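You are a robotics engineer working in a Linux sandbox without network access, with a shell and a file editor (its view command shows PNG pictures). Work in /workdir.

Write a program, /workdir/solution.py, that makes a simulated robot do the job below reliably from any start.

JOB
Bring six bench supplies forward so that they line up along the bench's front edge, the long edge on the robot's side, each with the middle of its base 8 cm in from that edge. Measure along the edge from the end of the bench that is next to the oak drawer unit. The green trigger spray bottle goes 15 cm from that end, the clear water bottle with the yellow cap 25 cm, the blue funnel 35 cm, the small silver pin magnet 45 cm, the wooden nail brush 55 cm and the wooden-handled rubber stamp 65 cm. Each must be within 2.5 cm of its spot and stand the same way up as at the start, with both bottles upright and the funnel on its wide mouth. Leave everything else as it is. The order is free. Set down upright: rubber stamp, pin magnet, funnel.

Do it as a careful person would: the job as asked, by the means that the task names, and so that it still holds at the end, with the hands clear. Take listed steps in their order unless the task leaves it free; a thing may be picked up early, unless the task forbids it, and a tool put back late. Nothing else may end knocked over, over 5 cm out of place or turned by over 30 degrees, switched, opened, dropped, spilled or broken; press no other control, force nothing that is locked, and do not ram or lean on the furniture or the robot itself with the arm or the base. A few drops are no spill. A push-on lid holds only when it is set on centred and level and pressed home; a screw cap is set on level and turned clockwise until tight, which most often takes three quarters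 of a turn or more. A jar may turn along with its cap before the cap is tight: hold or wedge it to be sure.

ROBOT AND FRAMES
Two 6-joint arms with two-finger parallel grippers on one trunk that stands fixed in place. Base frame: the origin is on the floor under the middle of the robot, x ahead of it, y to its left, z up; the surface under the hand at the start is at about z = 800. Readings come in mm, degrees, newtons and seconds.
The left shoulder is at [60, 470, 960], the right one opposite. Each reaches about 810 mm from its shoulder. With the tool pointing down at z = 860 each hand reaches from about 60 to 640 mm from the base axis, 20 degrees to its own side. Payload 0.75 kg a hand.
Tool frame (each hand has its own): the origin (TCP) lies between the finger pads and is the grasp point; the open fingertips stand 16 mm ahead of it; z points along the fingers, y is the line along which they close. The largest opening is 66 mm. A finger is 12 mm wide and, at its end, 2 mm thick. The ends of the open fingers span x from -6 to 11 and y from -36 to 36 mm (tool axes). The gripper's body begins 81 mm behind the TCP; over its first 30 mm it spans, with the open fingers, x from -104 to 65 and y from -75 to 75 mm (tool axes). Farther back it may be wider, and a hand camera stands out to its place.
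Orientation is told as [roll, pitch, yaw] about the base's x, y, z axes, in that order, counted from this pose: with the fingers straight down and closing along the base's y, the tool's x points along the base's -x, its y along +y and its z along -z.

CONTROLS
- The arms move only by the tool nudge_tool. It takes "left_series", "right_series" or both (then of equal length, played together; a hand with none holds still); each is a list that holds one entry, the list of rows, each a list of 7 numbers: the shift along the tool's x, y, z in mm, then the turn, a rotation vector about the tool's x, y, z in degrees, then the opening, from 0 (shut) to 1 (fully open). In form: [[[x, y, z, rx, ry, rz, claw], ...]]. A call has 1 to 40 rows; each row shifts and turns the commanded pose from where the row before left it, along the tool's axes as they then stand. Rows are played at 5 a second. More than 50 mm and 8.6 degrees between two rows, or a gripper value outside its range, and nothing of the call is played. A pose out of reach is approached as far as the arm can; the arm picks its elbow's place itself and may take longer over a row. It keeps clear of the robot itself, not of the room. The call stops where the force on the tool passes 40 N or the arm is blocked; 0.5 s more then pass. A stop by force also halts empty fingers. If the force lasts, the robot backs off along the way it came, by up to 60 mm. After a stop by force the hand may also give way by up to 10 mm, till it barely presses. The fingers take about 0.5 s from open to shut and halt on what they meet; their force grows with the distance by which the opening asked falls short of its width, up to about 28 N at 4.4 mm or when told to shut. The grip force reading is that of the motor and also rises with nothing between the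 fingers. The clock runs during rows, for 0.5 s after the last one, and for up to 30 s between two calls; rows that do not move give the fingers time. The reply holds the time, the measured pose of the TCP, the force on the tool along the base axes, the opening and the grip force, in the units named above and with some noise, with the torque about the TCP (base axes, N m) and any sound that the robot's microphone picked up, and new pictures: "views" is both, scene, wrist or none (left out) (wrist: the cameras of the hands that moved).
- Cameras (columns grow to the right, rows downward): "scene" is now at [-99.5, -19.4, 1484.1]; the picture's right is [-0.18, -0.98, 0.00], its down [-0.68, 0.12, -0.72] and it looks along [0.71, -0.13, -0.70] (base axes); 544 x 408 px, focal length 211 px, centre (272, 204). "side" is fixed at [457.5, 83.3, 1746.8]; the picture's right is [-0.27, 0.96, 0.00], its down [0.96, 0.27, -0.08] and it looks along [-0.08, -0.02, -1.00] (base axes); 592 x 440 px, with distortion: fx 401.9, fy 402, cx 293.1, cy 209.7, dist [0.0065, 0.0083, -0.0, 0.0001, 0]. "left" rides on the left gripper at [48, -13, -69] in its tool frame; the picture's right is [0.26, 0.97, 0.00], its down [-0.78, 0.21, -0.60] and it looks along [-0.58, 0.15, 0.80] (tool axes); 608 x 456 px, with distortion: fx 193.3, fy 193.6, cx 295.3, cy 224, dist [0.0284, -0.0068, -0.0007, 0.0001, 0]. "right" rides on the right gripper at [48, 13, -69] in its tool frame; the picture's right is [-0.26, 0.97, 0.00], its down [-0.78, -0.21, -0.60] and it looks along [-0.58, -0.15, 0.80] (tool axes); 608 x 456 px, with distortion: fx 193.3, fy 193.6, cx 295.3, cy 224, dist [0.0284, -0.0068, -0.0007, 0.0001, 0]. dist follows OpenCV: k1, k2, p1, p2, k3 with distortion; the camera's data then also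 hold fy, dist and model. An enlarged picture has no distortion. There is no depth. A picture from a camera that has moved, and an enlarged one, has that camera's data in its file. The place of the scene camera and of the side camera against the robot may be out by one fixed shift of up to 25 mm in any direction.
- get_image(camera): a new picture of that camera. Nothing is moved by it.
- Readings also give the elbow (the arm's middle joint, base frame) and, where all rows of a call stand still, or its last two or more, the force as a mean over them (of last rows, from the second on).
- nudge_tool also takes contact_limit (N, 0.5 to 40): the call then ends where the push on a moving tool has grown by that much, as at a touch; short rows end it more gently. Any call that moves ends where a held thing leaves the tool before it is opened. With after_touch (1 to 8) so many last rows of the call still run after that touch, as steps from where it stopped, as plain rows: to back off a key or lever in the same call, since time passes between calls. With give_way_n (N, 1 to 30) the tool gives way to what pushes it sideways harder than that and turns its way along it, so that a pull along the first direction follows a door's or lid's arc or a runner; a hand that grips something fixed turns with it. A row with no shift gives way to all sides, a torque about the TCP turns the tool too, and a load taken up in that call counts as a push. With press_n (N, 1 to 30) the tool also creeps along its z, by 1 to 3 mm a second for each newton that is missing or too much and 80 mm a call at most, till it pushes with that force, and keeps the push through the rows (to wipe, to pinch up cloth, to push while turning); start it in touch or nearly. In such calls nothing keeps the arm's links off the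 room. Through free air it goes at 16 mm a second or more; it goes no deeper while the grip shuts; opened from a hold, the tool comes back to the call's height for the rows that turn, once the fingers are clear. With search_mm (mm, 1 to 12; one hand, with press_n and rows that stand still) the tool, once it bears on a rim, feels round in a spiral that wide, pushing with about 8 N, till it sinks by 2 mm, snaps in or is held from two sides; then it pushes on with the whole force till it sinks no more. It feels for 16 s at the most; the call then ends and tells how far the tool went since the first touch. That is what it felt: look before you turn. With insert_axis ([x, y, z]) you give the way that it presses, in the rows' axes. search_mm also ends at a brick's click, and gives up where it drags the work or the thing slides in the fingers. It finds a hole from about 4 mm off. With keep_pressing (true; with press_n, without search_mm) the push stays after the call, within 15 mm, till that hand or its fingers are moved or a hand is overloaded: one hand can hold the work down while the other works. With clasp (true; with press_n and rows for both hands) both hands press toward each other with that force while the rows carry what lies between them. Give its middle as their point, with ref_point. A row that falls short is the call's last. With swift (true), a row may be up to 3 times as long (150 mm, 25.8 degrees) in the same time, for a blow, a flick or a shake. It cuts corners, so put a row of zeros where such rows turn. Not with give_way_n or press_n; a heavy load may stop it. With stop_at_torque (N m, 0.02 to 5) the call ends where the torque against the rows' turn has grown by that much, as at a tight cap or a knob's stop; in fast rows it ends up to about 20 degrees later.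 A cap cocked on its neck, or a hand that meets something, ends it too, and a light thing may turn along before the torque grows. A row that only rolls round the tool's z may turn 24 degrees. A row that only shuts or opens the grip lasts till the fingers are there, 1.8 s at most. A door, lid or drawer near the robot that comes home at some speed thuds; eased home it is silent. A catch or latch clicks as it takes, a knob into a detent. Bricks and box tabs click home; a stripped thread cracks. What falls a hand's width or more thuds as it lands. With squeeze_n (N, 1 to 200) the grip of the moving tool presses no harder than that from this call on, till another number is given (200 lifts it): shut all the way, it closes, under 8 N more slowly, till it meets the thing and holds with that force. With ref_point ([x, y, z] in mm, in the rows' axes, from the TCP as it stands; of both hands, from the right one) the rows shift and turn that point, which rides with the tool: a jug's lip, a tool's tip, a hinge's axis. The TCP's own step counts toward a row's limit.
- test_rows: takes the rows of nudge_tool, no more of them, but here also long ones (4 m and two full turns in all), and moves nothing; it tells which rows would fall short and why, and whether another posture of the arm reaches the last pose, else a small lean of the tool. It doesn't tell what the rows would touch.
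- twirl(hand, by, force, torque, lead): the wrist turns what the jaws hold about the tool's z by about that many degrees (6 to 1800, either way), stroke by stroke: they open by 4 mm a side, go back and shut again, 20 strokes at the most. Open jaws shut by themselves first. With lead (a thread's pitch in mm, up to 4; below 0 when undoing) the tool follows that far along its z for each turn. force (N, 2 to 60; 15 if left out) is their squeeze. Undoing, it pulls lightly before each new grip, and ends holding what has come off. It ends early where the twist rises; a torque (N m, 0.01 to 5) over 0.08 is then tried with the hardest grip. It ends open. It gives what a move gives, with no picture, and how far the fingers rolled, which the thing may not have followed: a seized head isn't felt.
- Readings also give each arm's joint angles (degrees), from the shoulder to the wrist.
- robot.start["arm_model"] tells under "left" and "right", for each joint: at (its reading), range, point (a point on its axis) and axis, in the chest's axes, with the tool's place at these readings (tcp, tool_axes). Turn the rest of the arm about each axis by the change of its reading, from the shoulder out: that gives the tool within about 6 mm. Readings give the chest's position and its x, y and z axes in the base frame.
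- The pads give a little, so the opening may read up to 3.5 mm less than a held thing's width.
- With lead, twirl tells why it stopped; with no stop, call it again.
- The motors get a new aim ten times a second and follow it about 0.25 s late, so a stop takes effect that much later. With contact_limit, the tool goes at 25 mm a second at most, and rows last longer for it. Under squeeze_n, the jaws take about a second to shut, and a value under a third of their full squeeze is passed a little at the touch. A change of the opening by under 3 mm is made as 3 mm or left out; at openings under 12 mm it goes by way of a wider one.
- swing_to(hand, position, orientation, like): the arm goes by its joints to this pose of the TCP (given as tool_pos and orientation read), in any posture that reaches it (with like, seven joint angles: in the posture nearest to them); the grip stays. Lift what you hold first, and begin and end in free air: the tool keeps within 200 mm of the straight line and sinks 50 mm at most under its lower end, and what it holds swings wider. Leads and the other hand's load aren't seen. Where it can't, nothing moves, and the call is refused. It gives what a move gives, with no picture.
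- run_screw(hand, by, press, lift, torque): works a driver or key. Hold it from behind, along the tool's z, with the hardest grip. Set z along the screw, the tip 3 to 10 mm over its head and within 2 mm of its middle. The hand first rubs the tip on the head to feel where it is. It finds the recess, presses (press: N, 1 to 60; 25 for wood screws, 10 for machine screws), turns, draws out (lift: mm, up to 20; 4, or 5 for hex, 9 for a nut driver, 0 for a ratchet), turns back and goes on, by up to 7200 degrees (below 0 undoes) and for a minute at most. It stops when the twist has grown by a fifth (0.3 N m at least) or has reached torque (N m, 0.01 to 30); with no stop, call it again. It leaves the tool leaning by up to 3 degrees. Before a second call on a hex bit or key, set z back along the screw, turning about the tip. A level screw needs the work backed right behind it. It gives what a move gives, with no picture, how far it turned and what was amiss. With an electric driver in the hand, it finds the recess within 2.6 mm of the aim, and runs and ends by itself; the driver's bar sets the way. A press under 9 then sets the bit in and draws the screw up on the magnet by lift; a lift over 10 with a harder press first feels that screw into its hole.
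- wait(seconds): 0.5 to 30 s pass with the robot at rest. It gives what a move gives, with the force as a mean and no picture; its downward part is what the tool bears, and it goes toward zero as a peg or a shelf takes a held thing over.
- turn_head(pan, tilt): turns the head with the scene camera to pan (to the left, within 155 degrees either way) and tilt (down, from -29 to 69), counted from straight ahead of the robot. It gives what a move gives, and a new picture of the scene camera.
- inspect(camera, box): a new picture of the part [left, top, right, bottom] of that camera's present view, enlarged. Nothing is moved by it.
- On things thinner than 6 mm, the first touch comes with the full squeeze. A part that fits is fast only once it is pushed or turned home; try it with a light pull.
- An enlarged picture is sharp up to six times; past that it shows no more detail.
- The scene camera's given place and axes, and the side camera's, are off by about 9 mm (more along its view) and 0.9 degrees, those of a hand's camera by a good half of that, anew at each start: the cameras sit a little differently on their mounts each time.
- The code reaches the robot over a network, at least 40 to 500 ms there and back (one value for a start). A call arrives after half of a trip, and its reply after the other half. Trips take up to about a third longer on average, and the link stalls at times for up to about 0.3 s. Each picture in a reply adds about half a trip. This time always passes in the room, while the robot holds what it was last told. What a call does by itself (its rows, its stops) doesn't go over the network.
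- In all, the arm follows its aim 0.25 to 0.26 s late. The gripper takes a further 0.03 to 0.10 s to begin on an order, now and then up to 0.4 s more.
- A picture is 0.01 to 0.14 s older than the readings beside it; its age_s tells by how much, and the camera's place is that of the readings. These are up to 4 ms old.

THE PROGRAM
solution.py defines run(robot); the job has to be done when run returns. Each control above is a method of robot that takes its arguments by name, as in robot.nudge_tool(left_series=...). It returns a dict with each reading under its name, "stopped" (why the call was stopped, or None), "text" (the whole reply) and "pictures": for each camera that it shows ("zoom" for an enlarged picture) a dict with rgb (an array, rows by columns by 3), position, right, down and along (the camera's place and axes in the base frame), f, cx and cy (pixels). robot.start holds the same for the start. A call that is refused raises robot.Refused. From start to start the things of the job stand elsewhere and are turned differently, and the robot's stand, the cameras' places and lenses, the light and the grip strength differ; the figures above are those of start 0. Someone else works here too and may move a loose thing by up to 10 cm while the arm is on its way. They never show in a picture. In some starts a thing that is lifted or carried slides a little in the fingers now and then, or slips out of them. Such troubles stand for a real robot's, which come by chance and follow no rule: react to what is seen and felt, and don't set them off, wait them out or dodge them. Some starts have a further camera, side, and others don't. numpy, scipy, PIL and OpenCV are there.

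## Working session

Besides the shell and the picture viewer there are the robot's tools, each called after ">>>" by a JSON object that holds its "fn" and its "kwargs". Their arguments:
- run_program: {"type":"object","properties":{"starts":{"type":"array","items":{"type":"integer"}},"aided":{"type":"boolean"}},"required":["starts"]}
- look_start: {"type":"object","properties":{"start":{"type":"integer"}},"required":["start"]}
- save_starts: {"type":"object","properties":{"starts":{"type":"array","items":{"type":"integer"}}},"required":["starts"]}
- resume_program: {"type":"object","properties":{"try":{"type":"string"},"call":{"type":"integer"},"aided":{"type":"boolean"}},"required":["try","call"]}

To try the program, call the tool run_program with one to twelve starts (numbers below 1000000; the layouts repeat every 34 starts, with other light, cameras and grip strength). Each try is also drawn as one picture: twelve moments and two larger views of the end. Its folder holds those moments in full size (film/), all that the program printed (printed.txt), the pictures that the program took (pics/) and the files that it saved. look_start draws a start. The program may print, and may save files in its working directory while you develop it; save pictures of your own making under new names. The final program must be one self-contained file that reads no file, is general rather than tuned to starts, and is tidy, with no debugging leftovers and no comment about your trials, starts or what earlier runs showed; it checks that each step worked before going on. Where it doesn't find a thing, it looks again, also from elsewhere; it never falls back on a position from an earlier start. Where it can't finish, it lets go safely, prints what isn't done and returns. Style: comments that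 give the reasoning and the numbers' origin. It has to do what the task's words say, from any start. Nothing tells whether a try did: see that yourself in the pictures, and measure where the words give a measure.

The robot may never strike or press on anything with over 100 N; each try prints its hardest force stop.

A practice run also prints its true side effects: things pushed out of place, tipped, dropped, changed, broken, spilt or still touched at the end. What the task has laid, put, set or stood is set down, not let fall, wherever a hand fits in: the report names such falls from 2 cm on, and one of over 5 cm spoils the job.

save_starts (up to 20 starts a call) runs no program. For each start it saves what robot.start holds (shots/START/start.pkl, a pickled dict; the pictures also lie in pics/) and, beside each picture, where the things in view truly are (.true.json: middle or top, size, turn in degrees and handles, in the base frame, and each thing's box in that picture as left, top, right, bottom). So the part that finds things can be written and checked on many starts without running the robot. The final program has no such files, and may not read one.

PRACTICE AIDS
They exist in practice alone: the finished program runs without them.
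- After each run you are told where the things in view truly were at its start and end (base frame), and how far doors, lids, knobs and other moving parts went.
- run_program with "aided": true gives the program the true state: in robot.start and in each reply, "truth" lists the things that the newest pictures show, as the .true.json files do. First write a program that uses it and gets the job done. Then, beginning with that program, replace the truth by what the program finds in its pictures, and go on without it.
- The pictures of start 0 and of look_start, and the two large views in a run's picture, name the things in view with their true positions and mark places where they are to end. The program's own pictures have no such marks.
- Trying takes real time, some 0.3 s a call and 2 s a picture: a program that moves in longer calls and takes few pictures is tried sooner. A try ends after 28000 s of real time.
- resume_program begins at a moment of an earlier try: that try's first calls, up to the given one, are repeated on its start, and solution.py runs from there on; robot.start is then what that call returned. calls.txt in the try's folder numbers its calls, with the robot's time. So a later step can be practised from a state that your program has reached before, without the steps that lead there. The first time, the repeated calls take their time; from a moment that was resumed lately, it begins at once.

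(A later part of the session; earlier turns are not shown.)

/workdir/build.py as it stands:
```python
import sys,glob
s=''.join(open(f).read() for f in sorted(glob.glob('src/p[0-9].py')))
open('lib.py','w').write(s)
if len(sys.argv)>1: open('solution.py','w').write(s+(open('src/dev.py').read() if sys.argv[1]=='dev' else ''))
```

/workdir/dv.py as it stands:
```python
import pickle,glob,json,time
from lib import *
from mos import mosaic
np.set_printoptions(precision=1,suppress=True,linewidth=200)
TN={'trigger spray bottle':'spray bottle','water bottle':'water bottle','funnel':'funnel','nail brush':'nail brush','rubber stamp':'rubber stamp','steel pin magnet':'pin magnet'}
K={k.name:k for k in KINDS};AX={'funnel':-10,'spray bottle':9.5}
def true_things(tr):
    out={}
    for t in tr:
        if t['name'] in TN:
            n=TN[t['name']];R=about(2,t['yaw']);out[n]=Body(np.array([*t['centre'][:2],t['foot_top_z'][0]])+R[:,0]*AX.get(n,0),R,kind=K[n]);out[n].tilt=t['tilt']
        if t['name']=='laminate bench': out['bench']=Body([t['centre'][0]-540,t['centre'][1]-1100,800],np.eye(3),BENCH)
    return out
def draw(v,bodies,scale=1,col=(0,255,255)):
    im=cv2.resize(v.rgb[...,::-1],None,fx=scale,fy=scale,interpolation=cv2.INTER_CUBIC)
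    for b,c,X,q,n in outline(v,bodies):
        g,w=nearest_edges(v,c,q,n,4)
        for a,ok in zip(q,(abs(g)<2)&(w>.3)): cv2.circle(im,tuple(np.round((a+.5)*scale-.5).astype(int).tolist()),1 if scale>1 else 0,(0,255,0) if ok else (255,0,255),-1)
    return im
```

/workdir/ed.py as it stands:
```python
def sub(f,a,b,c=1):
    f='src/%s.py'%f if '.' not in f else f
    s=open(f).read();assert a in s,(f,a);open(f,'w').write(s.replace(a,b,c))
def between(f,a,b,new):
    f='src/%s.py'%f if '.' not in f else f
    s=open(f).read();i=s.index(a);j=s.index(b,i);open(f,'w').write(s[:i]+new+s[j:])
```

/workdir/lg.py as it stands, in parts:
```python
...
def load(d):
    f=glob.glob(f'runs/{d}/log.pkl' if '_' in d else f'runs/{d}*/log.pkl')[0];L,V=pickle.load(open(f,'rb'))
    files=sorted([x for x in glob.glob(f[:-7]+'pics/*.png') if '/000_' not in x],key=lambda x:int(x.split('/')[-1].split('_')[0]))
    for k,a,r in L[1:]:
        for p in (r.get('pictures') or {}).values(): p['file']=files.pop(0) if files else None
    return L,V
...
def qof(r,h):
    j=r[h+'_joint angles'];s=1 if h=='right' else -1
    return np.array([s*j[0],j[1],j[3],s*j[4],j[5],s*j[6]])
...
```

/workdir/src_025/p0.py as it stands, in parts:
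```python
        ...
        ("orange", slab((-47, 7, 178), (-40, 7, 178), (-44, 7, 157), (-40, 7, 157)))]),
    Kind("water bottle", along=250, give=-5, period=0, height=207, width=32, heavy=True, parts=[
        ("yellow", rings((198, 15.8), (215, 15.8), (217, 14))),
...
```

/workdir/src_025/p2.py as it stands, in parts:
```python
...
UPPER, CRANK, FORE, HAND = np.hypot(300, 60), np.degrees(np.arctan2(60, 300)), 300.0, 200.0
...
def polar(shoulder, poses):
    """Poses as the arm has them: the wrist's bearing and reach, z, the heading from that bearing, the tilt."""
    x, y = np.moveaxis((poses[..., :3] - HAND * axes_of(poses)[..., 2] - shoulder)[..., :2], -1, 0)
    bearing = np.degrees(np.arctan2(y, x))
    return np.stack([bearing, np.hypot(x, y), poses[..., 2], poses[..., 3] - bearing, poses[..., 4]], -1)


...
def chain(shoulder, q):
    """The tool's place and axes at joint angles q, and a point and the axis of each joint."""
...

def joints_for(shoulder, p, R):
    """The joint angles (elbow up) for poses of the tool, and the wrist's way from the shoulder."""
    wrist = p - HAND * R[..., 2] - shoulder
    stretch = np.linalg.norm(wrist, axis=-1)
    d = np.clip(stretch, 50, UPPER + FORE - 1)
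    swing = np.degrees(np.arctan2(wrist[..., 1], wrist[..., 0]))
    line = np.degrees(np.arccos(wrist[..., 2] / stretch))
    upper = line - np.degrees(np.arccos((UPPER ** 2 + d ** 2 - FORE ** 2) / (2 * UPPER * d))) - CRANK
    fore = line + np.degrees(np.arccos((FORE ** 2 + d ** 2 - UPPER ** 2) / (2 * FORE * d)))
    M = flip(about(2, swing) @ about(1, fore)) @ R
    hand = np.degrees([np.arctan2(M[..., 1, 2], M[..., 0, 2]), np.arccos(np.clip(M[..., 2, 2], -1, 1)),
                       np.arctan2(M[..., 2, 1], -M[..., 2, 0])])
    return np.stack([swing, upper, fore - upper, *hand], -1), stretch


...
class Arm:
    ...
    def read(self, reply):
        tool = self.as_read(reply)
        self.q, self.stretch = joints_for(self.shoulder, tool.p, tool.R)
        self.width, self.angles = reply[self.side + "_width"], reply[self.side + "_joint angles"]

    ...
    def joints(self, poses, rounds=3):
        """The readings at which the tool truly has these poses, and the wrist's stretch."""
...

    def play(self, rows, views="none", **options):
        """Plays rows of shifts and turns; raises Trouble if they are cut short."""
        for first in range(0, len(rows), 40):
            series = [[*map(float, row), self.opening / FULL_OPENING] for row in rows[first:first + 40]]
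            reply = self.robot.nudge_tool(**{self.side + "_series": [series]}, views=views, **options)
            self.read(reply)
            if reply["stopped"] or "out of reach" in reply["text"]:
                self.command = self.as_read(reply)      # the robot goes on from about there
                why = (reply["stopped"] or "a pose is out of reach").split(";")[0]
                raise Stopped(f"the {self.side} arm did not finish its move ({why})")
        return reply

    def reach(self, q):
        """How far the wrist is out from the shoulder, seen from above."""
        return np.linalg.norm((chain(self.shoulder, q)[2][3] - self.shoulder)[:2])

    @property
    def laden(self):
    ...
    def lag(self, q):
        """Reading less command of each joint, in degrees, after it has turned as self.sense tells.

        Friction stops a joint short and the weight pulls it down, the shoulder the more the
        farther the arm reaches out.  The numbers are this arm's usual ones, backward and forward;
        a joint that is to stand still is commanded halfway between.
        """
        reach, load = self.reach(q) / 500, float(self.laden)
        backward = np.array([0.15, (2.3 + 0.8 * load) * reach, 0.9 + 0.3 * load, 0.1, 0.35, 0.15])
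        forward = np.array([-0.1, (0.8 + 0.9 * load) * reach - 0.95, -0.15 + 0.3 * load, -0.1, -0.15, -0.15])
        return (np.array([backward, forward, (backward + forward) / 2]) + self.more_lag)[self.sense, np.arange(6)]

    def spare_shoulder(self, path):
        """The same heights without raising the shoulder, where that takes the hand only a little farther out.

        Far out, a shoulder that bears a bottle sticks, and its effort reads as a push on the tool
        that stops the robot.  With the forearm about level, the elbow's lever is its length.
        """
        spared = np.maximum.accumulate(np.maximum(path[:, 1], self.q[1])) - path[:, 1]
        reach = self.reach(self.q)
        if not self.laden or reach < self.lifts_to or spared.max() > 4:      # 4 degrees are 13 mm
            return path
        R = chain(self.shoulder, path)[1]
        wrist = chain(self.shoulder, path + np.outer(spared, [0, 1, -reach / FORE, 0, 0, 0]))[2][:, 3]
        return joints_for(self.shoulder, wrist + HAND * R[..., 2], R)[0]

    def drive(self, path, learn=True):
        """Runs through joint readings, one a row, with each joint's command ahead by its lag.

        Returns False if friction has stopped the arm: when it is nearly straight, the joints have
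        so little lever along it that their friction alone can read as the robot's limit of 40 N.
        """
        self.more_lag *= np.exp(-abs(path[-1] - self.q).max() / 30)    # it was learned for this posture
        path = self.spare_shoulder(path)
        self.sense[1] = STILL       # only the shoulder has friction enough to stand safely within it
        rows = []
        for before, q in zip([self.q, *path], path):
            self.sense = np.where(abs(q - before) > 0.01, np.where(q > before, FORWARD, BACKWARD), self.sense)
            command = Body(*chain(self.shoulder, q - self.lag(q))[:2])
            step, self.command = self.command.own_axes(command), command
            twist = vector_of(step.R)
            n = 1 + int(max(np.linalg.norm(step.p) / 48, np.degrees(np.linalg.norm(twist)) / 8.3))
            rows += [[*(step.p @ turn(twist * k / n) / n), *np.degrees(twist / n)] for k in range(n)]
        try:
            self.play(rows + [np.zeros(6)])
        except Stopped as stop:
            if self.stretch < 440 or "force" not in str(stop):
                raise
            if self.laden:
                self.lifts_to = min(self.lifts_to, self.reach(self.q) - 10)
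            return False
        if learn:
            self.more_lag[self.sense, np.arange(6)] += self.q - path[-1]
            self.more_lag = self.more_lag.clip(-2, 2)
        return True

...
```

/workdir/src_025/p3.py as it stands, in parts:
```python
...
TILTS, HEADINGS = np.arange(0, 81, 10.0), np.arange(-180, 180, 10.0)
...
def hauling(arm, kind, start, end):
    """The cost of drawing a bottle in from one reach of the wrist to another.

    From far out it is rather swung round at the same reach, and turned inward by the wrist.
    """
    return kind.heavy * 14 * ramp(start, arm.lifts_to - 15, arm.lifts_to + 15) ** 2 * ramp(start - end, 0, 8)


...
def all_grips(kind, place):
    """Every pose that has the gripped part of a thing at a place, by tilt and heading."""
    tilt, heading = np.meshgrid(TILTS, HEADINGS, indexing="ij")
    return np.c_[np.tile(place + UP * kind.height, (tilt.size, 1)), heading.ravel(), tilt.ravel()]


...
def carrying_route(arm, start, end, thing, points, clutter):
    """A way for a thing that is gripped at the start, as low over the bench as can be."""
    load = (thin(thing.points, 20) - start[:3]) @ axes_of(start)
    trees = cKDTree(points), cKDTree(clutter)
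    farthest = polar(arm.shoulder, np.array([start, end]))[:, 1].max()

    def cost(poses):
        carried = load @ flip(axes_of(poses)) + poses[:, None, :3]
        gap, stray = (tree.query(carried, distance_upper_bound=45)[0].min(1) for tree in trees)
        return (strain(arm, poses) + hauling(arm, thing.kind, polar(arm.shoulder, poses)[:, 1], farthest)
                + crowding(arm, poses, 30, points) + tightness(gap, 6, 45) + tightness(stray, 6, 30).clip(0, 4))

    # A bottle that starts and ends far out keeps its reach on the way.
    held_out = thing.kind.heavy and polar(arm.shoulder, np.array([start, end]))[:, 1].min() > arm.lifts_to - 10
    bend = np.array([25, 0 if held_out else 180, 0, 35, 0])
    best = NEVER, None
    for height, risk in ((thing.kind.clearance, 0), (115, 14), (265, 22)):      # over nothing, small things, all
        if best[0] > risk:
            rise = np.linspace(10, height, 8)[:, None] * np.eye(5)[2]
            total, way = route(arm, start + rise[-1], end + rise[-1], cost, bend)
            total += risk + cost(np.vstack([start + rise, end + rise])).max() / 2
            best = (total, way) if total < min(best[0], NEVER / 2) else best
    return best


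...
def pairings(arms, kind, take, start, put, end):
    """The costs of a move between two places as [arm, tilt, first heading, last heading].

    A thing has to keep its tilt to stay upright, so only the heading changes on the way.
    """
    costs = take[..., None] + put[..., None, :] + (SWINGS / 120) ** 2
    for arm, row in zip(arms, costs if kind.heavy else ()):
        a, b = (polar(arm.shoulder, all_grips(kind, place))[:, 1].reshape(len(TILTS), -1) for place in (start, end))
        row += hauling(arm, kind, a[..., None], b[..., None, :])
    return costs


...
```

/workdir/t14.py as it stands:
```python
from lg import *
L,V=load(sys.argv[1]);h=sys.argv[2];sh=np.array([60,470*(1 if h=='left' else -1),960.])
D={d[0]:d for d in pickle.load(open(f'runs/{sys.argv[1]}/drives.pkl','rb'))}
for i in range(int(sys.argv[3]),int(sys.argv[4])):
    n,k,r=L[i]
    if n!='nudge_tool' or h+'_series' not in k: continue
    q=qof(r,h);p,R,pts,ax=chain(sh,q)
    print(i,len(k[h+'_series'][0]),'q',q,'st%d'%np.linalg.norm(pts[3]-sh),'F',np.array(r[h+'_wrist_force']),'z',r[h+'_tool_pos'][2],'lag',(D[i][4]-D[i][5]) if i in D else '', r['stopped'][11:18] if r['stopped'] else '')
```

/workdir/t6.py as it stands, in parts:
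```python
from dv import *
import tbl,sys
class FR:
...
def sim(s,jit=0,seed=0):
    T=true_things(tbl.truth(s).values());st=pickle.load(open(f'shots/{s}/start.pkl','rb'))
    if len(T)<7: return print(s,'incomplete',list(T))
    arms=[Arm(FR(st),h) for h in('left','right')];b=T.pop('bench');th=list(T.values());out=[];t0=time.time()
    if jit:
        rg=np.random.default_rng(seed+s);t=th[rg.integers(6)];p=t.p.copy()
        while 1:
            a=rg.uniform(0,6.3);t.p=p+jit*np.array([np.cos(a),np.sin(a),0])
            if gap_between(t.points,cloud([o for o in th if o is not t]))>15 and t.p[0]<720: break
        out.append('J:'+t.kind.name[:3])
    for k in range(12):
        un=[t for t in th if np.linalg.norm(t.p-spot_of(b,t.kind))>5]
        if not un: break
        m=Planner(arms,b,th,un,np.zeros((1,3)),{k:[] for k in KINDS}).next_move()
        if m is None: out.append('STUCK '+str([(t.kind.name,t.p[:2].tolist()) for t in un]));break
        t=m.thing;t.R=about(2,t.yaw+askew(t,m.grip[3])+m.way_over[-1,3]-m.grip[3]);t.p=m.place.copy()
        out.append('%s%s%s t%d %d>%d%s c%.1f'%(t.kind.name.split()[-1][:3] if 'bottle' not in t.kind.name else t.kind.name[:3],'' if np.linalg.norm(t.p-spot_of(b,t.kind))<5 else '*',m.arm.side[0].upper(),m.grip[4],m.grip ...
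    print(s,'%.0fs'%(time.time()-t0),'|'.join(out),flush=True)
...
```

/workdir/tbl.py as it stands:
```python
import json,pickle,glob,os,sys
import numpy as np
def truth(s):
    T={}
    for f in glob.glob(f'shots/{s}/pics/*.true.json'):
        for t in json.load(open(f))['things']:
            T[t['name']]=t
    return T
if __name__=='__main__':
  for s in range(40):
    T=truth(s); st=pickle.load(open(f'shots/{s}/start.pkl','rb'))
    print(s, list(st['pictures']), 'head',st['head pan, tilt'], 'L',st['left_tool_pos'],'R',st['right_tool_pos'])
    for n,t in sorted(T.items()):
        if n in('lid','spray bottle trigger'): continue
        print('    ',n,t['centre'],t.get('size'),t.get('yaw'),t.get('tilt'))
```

```bash
cd /workdir && python3 t14.py 026_start3075 right 249 264 | sed 's/  */ /g'; python3 t14.py 026_start3075 right 286 299| sed 's/  */ /g';  python3 t14.py 026_start3075 left 326 339| sed 's/  */ /g'; python3 t14.py 026_start3075 left 366 376| sed 's/  */ /g'
```

```text
249 8 q [ 36.4 41.7 49.6 23.8 32.3 -24.1] st572 F [-14.6 -9.8 -10.7] z 1036.1 lag [-0.1 2.2 1.6 0.6 -0.2 -1.1] 
250 3 q [ 36.4 41.7 48.6 23.1 32.6 -23.2] st574 F [ 5.9 3.1 -3.2] z 1043.5 lag [-0.1 2.2 1.4 -0.2 0.1 -0.1] 
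251 1 q [ 36.5 41.7 48.5 23.1 32.7 -23.2] st574 F [-13.8 -10. -11.5] z 1043.4 lag 
254 36 q [ 37.8 41.6 51.6 15.3 30.8 -14.2] st568 F [-23.6 -14.9 -9.5] z 1020.3 lag row 5 (
255 40 q [ 36.6 41.5 51.6 22.5 31.3 -22.5] st568 F [-23.6 -17.3 -9.5] z 1023.9 lag row 7 (
256 40 q [ 36.7 41.5 51.5 21.7 31.4 -21.7] st569 F [-18.7 -13. -8. ] z 1024.1 lag row 8 (
257 5 q [ 36.7 41.5 52.3 23.5 29.7 -23.8] st567 F [13.5 9.7 1.8] z 1023.7 lag [-0.2 0.8 -0.5 1.3 0. -1.3] 
258 3 q [ 36.7 41.5 50.4 21.4 31.3 -21.6] st571 F [ 0.6 -0.8 -11.2] z 1032.4 lag [-0.1 2.1 0.1 0. -0.2 -0.2] 
259 3 q [ 36.7 41.5 51.1 22. 31.3 -21.9] st569 F [26.5 17.9 -1. ] z 1028.4 lag [-0. 2.1 -0.3 0.5 -0.2 -0.4] 
260 3 q [ 36.7 41.4 51.6 22.1 31.3 -22.4] st568 F [24.3 18. -1.4] z 1025.0 lag [-0.1 2. -0.2 1.4 -0.2 -1.3] 
261 10 q [ 36.7 41.3 53.9 24.5 28.1 -24.8] st564 F [7.9 5.6 2.3] z 1017.0 lag [-0.2 0.3 -1. 0.8 0.4 -0.6] 
262 2 q [ 36.7 41.3 53.9 24.7 28.1 -25.1] st564 F [10.5 6.1 -6.7] z 1016.9 lag [-0.1 2. -0.2 -0. 0.4 -0.1] 
263 3 q [ 36.7 40.8 53.9 25.9 27.6 -26.1] st564 F [15.5 12. -2.1] z 1026.3 lag 
286 8 q [ 46.3 42.4 53.6 -57.2 30.8 66.8] st565 F [-10.2 -11.4 -9.7] z 1037.4 lag [0.1 2.2 1.2 0.4 0.1 0.1] 
287 1 q [ 46.3 42.4 53.6 -57.2 30.8 66.8] st565 F [ -8.7 -10.8 -8.4] z 1037.9 lag 
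290 19 q [ 49.4 42.2 58. -63.9 39.8 77.8] st556 F [-10.8 -11.2 -4. ] z 1006.5 lag row 6 (
291 19 q [ 48.9 42.2 58.2 -64.5 38.3 77.5] st555 F [-2.9 -6.7 -2. ] z 1007.4 lag row 4 (
292 20 q [ 49.2 42.1 58.9 -64.8 38.3 77.5] st554 F [-11.1 -15.1 -5.3] z 1003.8 lag row 4 (
293 5 q [ 49. 42.2 55.9 -61.7 38.3 76. ] st560 F [ -5.3 -3.3 -11. ] z 1020.5 lag [ 0.2 2.2 -0.3 0.9 0.5 -0.3] 
294 3 q [ 48.9 42.2 54.2 -60. 39.5 73.8] st563 F [ -3.6 -4.9 -10.7] z 1028.9 lag [0.1 2.1 0. 0.5 0.3 0.1] 
295 3 q [ 48.9 42.1 54.6 -59.6 39.2 73.4] st563 F [15.6 19.8 -3.1] z 1026.7 lag [ 0. 2. -0.9 1.3 0.5 -0.5] 
296 3 q [ 48.9 42. 55.9 -61.2 39. 74.1] st560 F [15. 20.3 -2.8] z 1019.9 lag [ 0. 1.9 -0.6 0.8 0.3 -0. ] 
297 10 q [ 48.9 41.9 59.5 -65.4 37.2 79.7] st553 F [16.8 20.3 -3.8] z 1003.5 lag [-0.2 1.8 -0.6 0.6 0.2 -0.3] 
298 6 q [ 48.9 41.9 59.8 -66.2 36.7 80.1] st552 F [ 1.6 1.5 -1.9] z 1003.5 lag [-0.2 0.6 -0.8 0.7 -0.1 -0.8] 
326 8 q [-47.4 41. 50.4 29.9 34.6 -31.9] st571 F [ -9.6 12.4 -10. ] z 1038.2 lag [-0. 2.4 1.2 -0.3 0.2 0.2] 
327 3 q [-47.4 41. 49.7 29.7 34.9 -31.8] st572 F [-10.4 11. -10.9] z 1042.4 lag [-0. 2.5 1. -0.6 0.6 0.3] 
328 1 q [-47.4 41. 49.7 29.7 34.9 -31.8] st572 F [-8.5 10.1 -9.8] z 1042.9 lag 
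331 15 q [-48.7 40.7 53.3 30.4 34. -33.4] st565 F [-11.8 14.1 -6.8] z 1020.2 lag row 4 (
332 16 q [-48.6 40.6 53.3 29.7 33.7 -32.2] st565 F [-12.9 14.9 -7.9] z 1022.1 lag row 5 (
333 16 q [-48.8 40.5 54.6 31.1 32.8 -33.6] st563 F [-14.9 18.7 -9.6] z 1015.9 lag row 5 (
334 5 q [-48.6 40.5 52.8 30.5 33.3 -33. ] st566 F [ 2.3 -3.4 -9.5] z 1028.2 lag [ 0.1 2.2 -0.4 -0.1 0.3 0.3] 
335 3 q [-48.5 40.5 50.6 29.2 35.1 -31.6] st570 F [ -3. 5.1 -13. ] z 1040.3 lag [ 0.3 2.2 -0.5 0. 0.2 0. ] 
336 3 q [-48.6 40.5 50.9 28.6 34.9 -31. ] st570 F [ 19. -23.8 -0.8] z 1038.1 lag [ 0.4 2. -0.8 -0.4 0.2 0.4] 
337 3 q [-48.7 40.4 52.4 29. 34.4 -31.2] st567 F [ 16. -18.2 -3.5] z 1028.7 lag [ 0.4 2. -0.7 -0.2 -0.1 0.1] 
338 11 q [-48.8 40.2 55.9 32.2 31.4 -34.9] st560 F [ 7.7 -10.2 1.8] z 1012.9 lag [ 0.4 0.4 -0.8 -0.1 0.3 0.4] 
366 1 q [-38.7 38.1 54.9 -32.1 36.4 42.2] st562 F [-6.8 6. -8.9] z 1035.9 lag 
369 15 q [-53.8 37.8 55.5 -37.8 39.1 49.5] st561 F [ 3.7 -5.8 -2.1] z 1035.4 lag [ 0. 2. 0.8 0.1 -0.3 0.4] 
370 1 q [-53.8 37.8 55.5 -37.9 39.1 49.5] st561 F [ 4.3 -7.7 -0.8] z 1035.2 lag 
371 3 q [-53.8 37.8 54.7 -37.1 40.2 48.4] st563 F [-4. 6.1 -7.3] z 1037.8 lag [-0.1 2.1 1.2 0.1 0.2 0.4] 
372 3 q [-53.7 37.8 54.6 -36.8 39.8 48. ] st563 F [-6.9 9.8 -7.8] z 1039.0 lag [-0.2 2.1 1.2 0.2 0.2 0.2] 
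373 9 q [-53.7 37.6 59.8 -41.5 36.1 53.6] st552 F [ 2.1 -2.5 -4. ] z 1013.9 lag [-0.2 2. 0.4 0.6 0.3 -0.1] 
374 8 q [-53.6 37.6 62.1 -44.2 34.3 56.7] st547 F [ 5.5 -10.2 -0.9] z 1003.8 lag [-0.2 1.9 0.3 0.4 0.1 -0.1] 
375 6 q [-53.6 37.4 62.7 -45.3 33.8 57.6] st546 F [ 9.4 -14.2 2.6] z 1003.8 lag [-0.1 1.9 -0. -0. 0.1 -0. ] 
```

```bash
cd /workdir && python3 - <<'E'
from lg import *
L,V=load('026_start3075')
for i in (254,290,331): print(i,L[i][2]['text'][:900],'\n', np.array(L[i][1].get('right_series') or L[i][1].get('left_series'))[0].round(1))
E
```

```text
254 time: 437.1
left_tool_pos: [468.2, 436.2, 1175.6]
left_orientation: [5.0, -55.6, -12.8]
left_wrist_force: [-2.6, 0.1, -4.4]
left_wrist_torque: [-0.07, -0.41, 0.01]
left_width: 45.4
left_grip_force: 0.2
left_joint angles: [3.4, -21.4, 0.0, 106.1, 4.4, 39.7, -8.8]
left_elbow: [6.1, 473.0, 1261.1]
right_tool_pos: [603.9, -14.3, 1020.3]
right_orientation: [6.4, -57.1, 39.4]
right_wrist_force: [-23.6, -14.9, -9.5]
right_wrist_torque: [0.15, -0.31, -0.09]
right_width: 28.4
right_grip_force: 26.4
right_joint angles: [37.8, 41.6, 0.0, 51.6, 15.3, 30.8, -14.2]
right_elbow: [252.9, -321.0, 1145.0]
right joints allow a turn about the tool's z of: [190.0, -160.0]
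chest position: [0.2, -0.1, 960.0]
chest axes: [[1.0, 0.0, -0.0001], [0.0, 1.0, 0.0], [0.0001, 0.0, 1.0]]
head pan, tilt: [5.0, 48.0]
stops so far: 1, the hardest at 40 N
stopped in row 5 (right hand): the force on the tool passed its limit 
 [[ -2.3   0.   -5.8   0.7  -0.    0.1   0. ]
 [  0.6   0.2  -0.6   1.1  -0.    0.7   0. ]
 [  0.9   0.3  -1.    1.5  -0.    0.9   0. ]
 [  0.9   0.2  -1.1   1.4  -0.    0.8   0. ]
 [  1.1   0.2  -1.2   1.3  -0.    0.8   0. ]
 [  0.9   0.2  -1.3   1.3  -0.1   0.8   0. ]
 [  1.2   0.1  -1.4   1.2   0.    0.7   0. ]
 [  1.    0.1  -1.5   1.2  -0.1   0.7   0. ]
 [  1.2   0.   -1.5   1.2  -0.    0.7   0. ]
 [  1.1   0.   -1.6   1.1  -0.1   0.7   0. ]
 [  3.   -0.5  -1.8   1.3   0.5   0.7   0. ]
 [  1.3  -0.2  -1.9   1.2  -0.1   0.7   0. ]
 [  1.4  -0.2  -2.    1.2  -0.    0.7   0. ]
 [  1.4  -0.2  -2.2   1.2  -0.1   0.7   0. ]
 [  1.6  -0.3  -2.4   1.2  -0.    0.7   0. ]
 [  1.7  -0.4  -2.6   1.3  -0.1   0.7   0. ]
 [  1.9  -0.4  -2.9   1.3  -0.    0.8   0. ]
 [  1.9  -0.5  -3.1   1.4  -0.1   0.8   0. ]
 [  2.5  -0.6  -3.6   1.5  -0.    0.9   0. ]
 [  2.6  -0.8  -4.    1.6  -0.1   0.9   0. ]
 [  2.8  -1.1  -4.5   1.7  -0.1   1.    0. ]
 [  3.5  -1.4  -5.3   1.9  -0.    1.1   0. ]
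 [  4.1  -1.8  -6.1   2.1  -0.    1.2   0. ]
 [  4.7  -2.4  -7.1   2.3  -0.    1.3   0. ]
 [  5.4  -3.2  -8.4   2.5  -0.    1.5   0. ]
 [  6.6  -4.2 -10.    2.9   0.    1.6   0. ]
 [  7.3  -5.4 -11.1   3.1   0.    1.7   0. ]
 [  7.3  -6.3 -11.3   3.    0.    1.7   0. ]
 [  7.5  -7.1 -11.4   2.9   0.1   1.6   0. ]
 [  7.5  -7.9 -11.5   2.9   0.    1.6   0. ]
 [  7.5  -8.8 -11.6   2.9   0.    1.6   0. ]
 [  8.2  -9.8 -11.7   2.9   0.2   1.6   0. ]
 [  7.5 -10.7 -11.7   2.9   0.    1.5   0. ]
 [  5.2  -8.1  -8.1   2.    0.    1.    0. ]
 [  2.2  -3.7  -3.4   0.9  -0.    0.4   0. ]
 [  0.    0.    0.    0.    0.    0.    0. ]]
290 time: 495.5
left_tool_pos: [468.1, 436.1, 1176.0]
left_orientation: [5.0, -55.4, -12.8]
left_wrist_force: [-0.1, 0.9, 0.6]
left_wrist_torque: [-0.03, -0.01, 0.03]
left_width: 45.4
left_grip_force: 0.1
left_joint angles: [3.4, -21.3, 0.0, 105.9, 4.4, 40.0, -8.7]
left_elbow: [6.1, 473.0, 1261.1]
right_tool_pos: [590.9, -26.9, 1006.5]
right_orientation: [4.0, -65.6, 5.9]
right_wrist_force: [-10.8, -11.2, -4.0]
right_wrist_torque: [-0.18, -0.11, -0.22]
right_width: 27.5
right_grip_force: 26.1
right_joint angles: [49.4, 42.2, 0.0, 58.0, -63.9, 39.8, 77.8]
right_elbow: [220.0, -283.0, 1142.0]
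right joints allow a turn about the tool's z of: [90.0, -250.0]
chest position: [0.2, -0.1, 960.0]
chest axes: [[1.0, 0.0, -0.0001], [0.0, 1.0, 0.0], [0.0001, 0.0, 1.0]]
head pan, tilt: [5.0, 48.0]
stops so far: 4, the hardest at 40 N
stopped in row 6 (right hand): the force on the tool passed its limit a 
 [[ -2.2   0.3  -7.6   0.6   0.1   0.7   0. ]
 [  2.4  -1.   -4.7   1.8   0.1   0.7   0. ]
 [  4.   -2.1  -8.2   2.9   0.1   1.1   0. ]
 [  4.7  -3.   -9.6   3.2   0.1   1.2   0. ]
 [  4.8  -3.8 -10.    3.1   0.1   1.1   0. ]
 [  4.8  -4.7 -10.4   3.1   0.1   1.1   0. ]
 [  4.8  -5.5 -10.7   3.    0.1   1.1   0. ]
 [  4.8  -6.4 -11.    3.    0.    1.1   0. ]
 [  4.8  -7.3 -11.3   3.   -0.    1.1   0. ]
 [  4.7  -8.3 -11.5   3.   -0.    1.1   0. ]
 [  5.2  -9.3 -11.6   3.    0.1   1.1   0. ]
 [  4.6 -10.3 -11.7   3.   -0.1   1.1   0. ]
 [  4.5 -11.3 -11.8   3.   -0.1   1.1   0. ]
 [  4.3 -12.4 -11.8   3.   -0.2   1.1   0. ]
 [  4.2 -13.4 -11.6   2.9  -0.2   1.1   0. ]
 [  3.8 -14.  -11.1   2.9  -0.2   1.1   0. ]
 [  2.4 -10.1  -7.3   1.9  -0.2   0.8   0. ]
 [  0.9  -4.5  -3.    0.8  -0.1   0.3   0. ]
 [  0.    0.    0.    0.    0.    0.    0. ]]
331 time: 559.0
left_tool_pos: [563.7, -17.2, 1020.2]
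left_orientation: [5.2, -57.3, -35.2]
left_wrist_force: [-11.8, 14.1, -6.8]
left_wrist_torque: [-0.25, -0.14, -0.16]
left_width: 28.9
left_grip_force: 25.6
left_joint angles: [48.7, 40.7, 0.0, 53.3, -30.4, 34.0, 33.4]
left_elbow: [219.0, 289.0, 1149.0]
right_tool_pos: [459.4, -449.7, 1187.9]
right_orientation: [9.2, -58.6, -1.2]
right_wrist_force: [-0.2, 1.7, -0.2]
right_wrist_torque: [-0.09, -0.03, -0.06]
right_width: 61.6
right_grip_force: 0.1
right_joint angles: [-2.0, -24.0, 0.0, 107.8, 16.0, 38.8, -13.1]
right_elbow: [-7.2, -468.2, 1258.1]
left joints allow a turn about the tool's z of: [200.0, -140.0]
chest position: [0.2, -0.1, 960.0]
chest axes: [[1.0, 0.0, -0.0001], [0.0, 1.0, 0.0], [0.0001, 0.0, 1.0]]
head pan, tilt: [5.0, 48.0]
stops so far: 7, the hardest at 40 N
stopped in row 4 (left hand): the force on the tool passed its l 
 [[ -1.9  -4.9  -8.2   0.7   0.   -0.1   0. ]
 [  2.6  -9.6  -5.    0.8  -0.    0.4   0. ]
 [  3.6 -14.9  -7.4   1.1  -0.1   0.5   0. ]
 [  3.2 -15.1  -6.9   0.8  -0.1   0.4   0. ]
 [  3.6 -14.7  -6.6   0.5   0.1   0.3   0. ]
 [  2.6 -15.4  -6.4   0.4  -0.1   0.1   0. ]
 [  2.4 -15.4  -6.3   0.2  -0.1  -0.    0. ]
 [  2.3 -15.4  -6.3   0.   -0.1  -0.1   0. ]
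 [ 17.8 -18.7   7.8  -0.4   1.1   0.3   0. ]
 [  2.4 -15.4  -7.   -0.4  -0.2  -0.4   0. ]
 [  2.7 -15.1  -7.6  -0.6  -0.2  -0.5   0. ]
 [  3.1 -14.5  -8.5  -0.9  -0.2  -0.7   0. ]
 [  2.7  -9.3  -7.1  -1.   -0.1  -0.7   0. ]
 [  1.3  -3.   -3.2  -0.5  -0.1  -0.3   0. ]
 [  0.    0.    0.    0.    0.    0.    0. ]]
```

```bash
cd /workdir && cat > ch10.py <<'E'
from ed import *
sub('p2','''    def reach(self, q):
        """How far the wrist is out from the shoulder, seen from above."""
        return np.linalg.norm((chain(self.shoulder, q)[2][3] - self.shoulder)[:2])

''','')
sub('p2','''def joints_for(shoulder, p, R):''','''def reach_of(q):
    """How far the wrist is out from the shoulder, seen from above."""
    return UPPER * np.sin(np.radians(q[..., 1] + CRANK)) + FORE * np.sin(np.radians(q[..., 1] + q[..., 2]))


def joints_for(shoulder, p, R):''')
sub('p2','reach, load = self.reach(q) / 500','reach, load = reach_of(q) / 500')
sub('p2','reach = self.reach(self.q)\n','reach = reach_of(self.q)\n')
sub('p2','self.reach(self.q) - 10','reach_of(self.q) - 10')
sub('p2','''    def play(self, rows''','''    def reaches(self, poses):
        return reach_of(self.joints(poses, 1)[0])

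    def play(self, rows''')
sub('p3','farthest = polar(arm.shoulder, np.array([start, end]))[:, 1].max()','nearest, farthest = np.sort(arm.reaches(np.array([start, end])))')
sub('p3','hauling(arm, thing.kind, polar(arm.shoulder, poses)[:, 1], farthest)','hauling(arm, thing.kind, arm.reaches(poses), farthest)')
sub('p3','polar(arm.shoulder, np.array([start, end]))[:, 1].min() > arm.lifts_to - 10','nearest > arm.lifts_to - 10')
sub('p3','a, b = (polar(arm.shoulder, all_grips(kind, place))[:, 1].reshape(len(TILTS), -1) for place in (start, end))','a, b = (arm.reaches(all_grips(kind, place)).reshape(len(TILTS), -1) for place in (start, end))')
E
python3 ch10.py && python3 build.py dev && grep -n 'reach(' src/*.py t3[02].py; 
cat > t33.py <<'E'
# all bottle carries: read reach at start, end, and whether friction stopped them
from lg import *
import re
for d in sorted(glob.glob('runs/01[89]_*')+glob.glob('runs/02[5-9]_*')+glob.glob('runs/03*')):
    if len(sys.argv)>1 and d[5:8]<sys.argv[1]: continue
    L,V=load(d[5:]); out=[]
    for i,(n,k,r) in enumerate(L):
        if n!='nudge_tool': continue
        h='left' if 'left_series' in k else 'right'
        rows=np.array(k[h+'_series'][0])
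        if rows[0,6]>0 or len(rows)<10: continue
        j=i-1
        while h+'_tool_pos' not in L[j][2]: j-=1
        w=r[h+'_width']
        q0,q1=qof(L[j][2],h),qof(r,h)
        if L[j][2][h+'_tool_pos'][2]<990 or w<5: continue
        if reach_of(q0)>490 and (np.linalg.norm(rows[:,:3].sum(0))>60 or r['stopped']): out.append('%s%d>%d%s'%(h[0],reach_of(q0),reach_of(q1),'!' if r['stopped'] else ''))
    if out: print(d[5:].replace('start',''),' '.join(out))
E
python3 t33.py
```

```text
018_1025 l531>535 r507>365
018_1026 l556>555
018_1033 r492>483! r495>276
018_1035 l564>563! l563>563! l563>563! r519>487
018_1037 l560>575
018_1048 r502>300 r540>364
019_2045 l519>532 r520>525 r491>290
019_2046 l544>550
019_2053 r503>373 r516>516! r516>516! r516>516!
019_2055 l559>566
019_2057 l563>573
019_2068 r491>300 r539>545 r494>262
019_2071 l514>519 r550>555 r504>442
025_3065 r521>343 r512>332
025_3066 l540>540
025_3073 r503>374 r518>398
025_3082 r492>397
025_3084 l535>540
025_3085 r506>306 r499>256
026_3075 r544>543! r543>543! r543>543! r544>541! r541>541! r541>540! l542>540! l540>540! l540>539! l531>530
026_3077 l561>566
026_3087 r519>393
026_3088 r504>303 r506>241
026_3090 r507>488
026_3091 l503>514 r547>549 r502>308
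026_3092 r506>307 r525>216
026_3093 r500>354
```

```bash
cd /workdir && python3 - <<'E'
s=open('t6.py').read()
s=s.replace("    if jit:\n","    off=np.array([float(os.environ.get('OFF',0)),0,0])\n    for a in arms: a.misreading.state[12:15]=off\n    for t in th+[b]: t.p=t.p+off\n    if jit:\n").replace("import tbl,sys","import tbl,sys,os").replace("tuple(polar(m.arm.shoulder,m.way_over[[0,-1]])[:,1])","tuple(m.arm.reaches(m.way_over[[0,-1]]))")
s=s.replace("if t.kind.heavy else ''),m.cost))","if t.kind.heavy else ''),m.cost)) if t.kind.heavy or m.cost>6 or os.environ.get('ALL') else 0")
open('t6.py','w').write(s)
E
(OFF=-30 timeout 560 python3 t6.py 0 17 > o1.txt 2>&1 &  OFF=-30 timeout 560 python3 t6.py 17 34 > o2.txt 2>&1; wait); cat o1.txt o2.txt
```

```text
0 11s sprR t30 90>40 w463>292 c0.7|watL t60 -30>-20 w519>531 c3.0
1 8s sprR t30 80>40 w486>261 c1.2|watR t50 20>-20 w497>395 c1.8
2 8s sprR t30 90>40 w469>222 c0.9|watL t50 -70>-70 w503>516 c1.8
3 7s sprR t30 90>40 w475>292 c0.8|watL t60 -30>-20 w519>531 c3.3
4 7s watR t50 20>20 w497>300 c1.3|sprR t40 70>50 w502>237 c2.6
5 9s watL t60 -30>-20 w519>531 c2.7|sprR t70 70>100 w513>332 c6.4
6 23s sprR t40 90>90 w503>387 c1.2|wat*L t70 -60>-90 w539>541 c5.9|watL t40 -50>-80 w502>509 c4.6|bruL t40 -70>9 c6.8
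7 7s sprR t30 90>40 w395>222 c0.7|watR t40 10>-20 w498>378 c1.4
8 6s sprR t30 90>130 w491>386 c1.1|watL t40 -70>-90 w502>463 c1.5
9 8s sprR t50 80>20 w510>327 c2.2|watL t60 -60>-110 w532>539 c3.6
10 10s watR t30 -10>-10 w449>361 c0.6|sprR t40 90>50 w485>195 c1.6
11 7s sprR t40 80>29 w487>268 c1.1|watL t60 -30>-20 w519>531 c3.1
12 8s sprR t40 80>29 w496>307 c1.2|watL t40 -60>-60 w490>471 c1.1
13 7s watR t30 40>40 w501>368 c1.3|sprR t80 70>120 w519>399 c9.5
14 7s watR t30 10>10 w458>353 c0.7|sprR t30 80>50 w470>264 c1.7
15 12s sprR t30 90>40 w479>331 c0.8|watL t80 -20>-10 w544>560 c6.7
16 17s sprR t40 80>30 w495>268 c1.3|watR t60 30>-10 w505>412 c5.0
17 10s sprR t30 90>40 w453>329 c0.6|watL t80 -60>-130 w543>559 c7.8
18 14s sprR t40 90>90 w482>387 c0.8|watL t70 -60>-110 w519>533 c6.2
19 9s sprR t40 90>90 w480>320 c0.9|magL t30 -30>-90 c8.9|watL t70 -70>-110 w522>533 c5.7
20 11s sprR t40 90>90 w499>344 c1.1|watL t50 -50>-90 w501>471 c3.4
21 13s sprR t60 80>90 w503>368 c2.1|watL t60 -50>-110 w538>539 c6.4
22 9s sprR t30 90>40 w474>261 c0.9|watR t50 20>-20 w497>395 c1.8|bruL t30 -70>50 c6.6
23 16s watL t50 -60>-50 w502>479 c1.3|sprR t60 70>10 w513>244 c6.2
24 11s sprR t30 90>40 w429>292 c0.6|watR t60 30>-20 w505>442 c4.0
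25 12s sprR t40 70>20 w503>240 c2.1|watR t50 20>-10 w497>368 c1.4
26 7s sprR t30 90>39 w377>222 c0.7|watR t40 10>-20 w498>378 c1.4
27 10s sprR t30 90>40 w403>261 c0.6|watR t50 20>-19 w506>395 c1.9
28 16s watR t50 20>20 w497>300 c1.4|sprR t80 70>110 w520>358 c10.8
29 8s watR t30 30>30 w504>306 c1.6|sprR t50 70>20 w498>188 c2.6
30 7s sprR t30 90>40 w472>329 c0.7|watL t60 -60>-120 w522>531 c3.7
31 12s watL t50 -30>-30 w502>475 c1.3|spr*R t70 70>100 w535>539 c4.4|sprR t40 80>30 w498>307 c2.4
32 10s watR t30 40>40 w501>299 c1.7|sprR t60 70>10 w503>197 c5.1
33 7s sprR t40 80>30 w487>198 c1.3|watR t40 10>-10 w498>355 c1.2
```

```bash
cd /workdir && python3 - <<'E'
from ed import *
sub('p0','along=250, give=-5','along=250, give=-3')
E
python3 build.py dev
```

```text
(no output)
```

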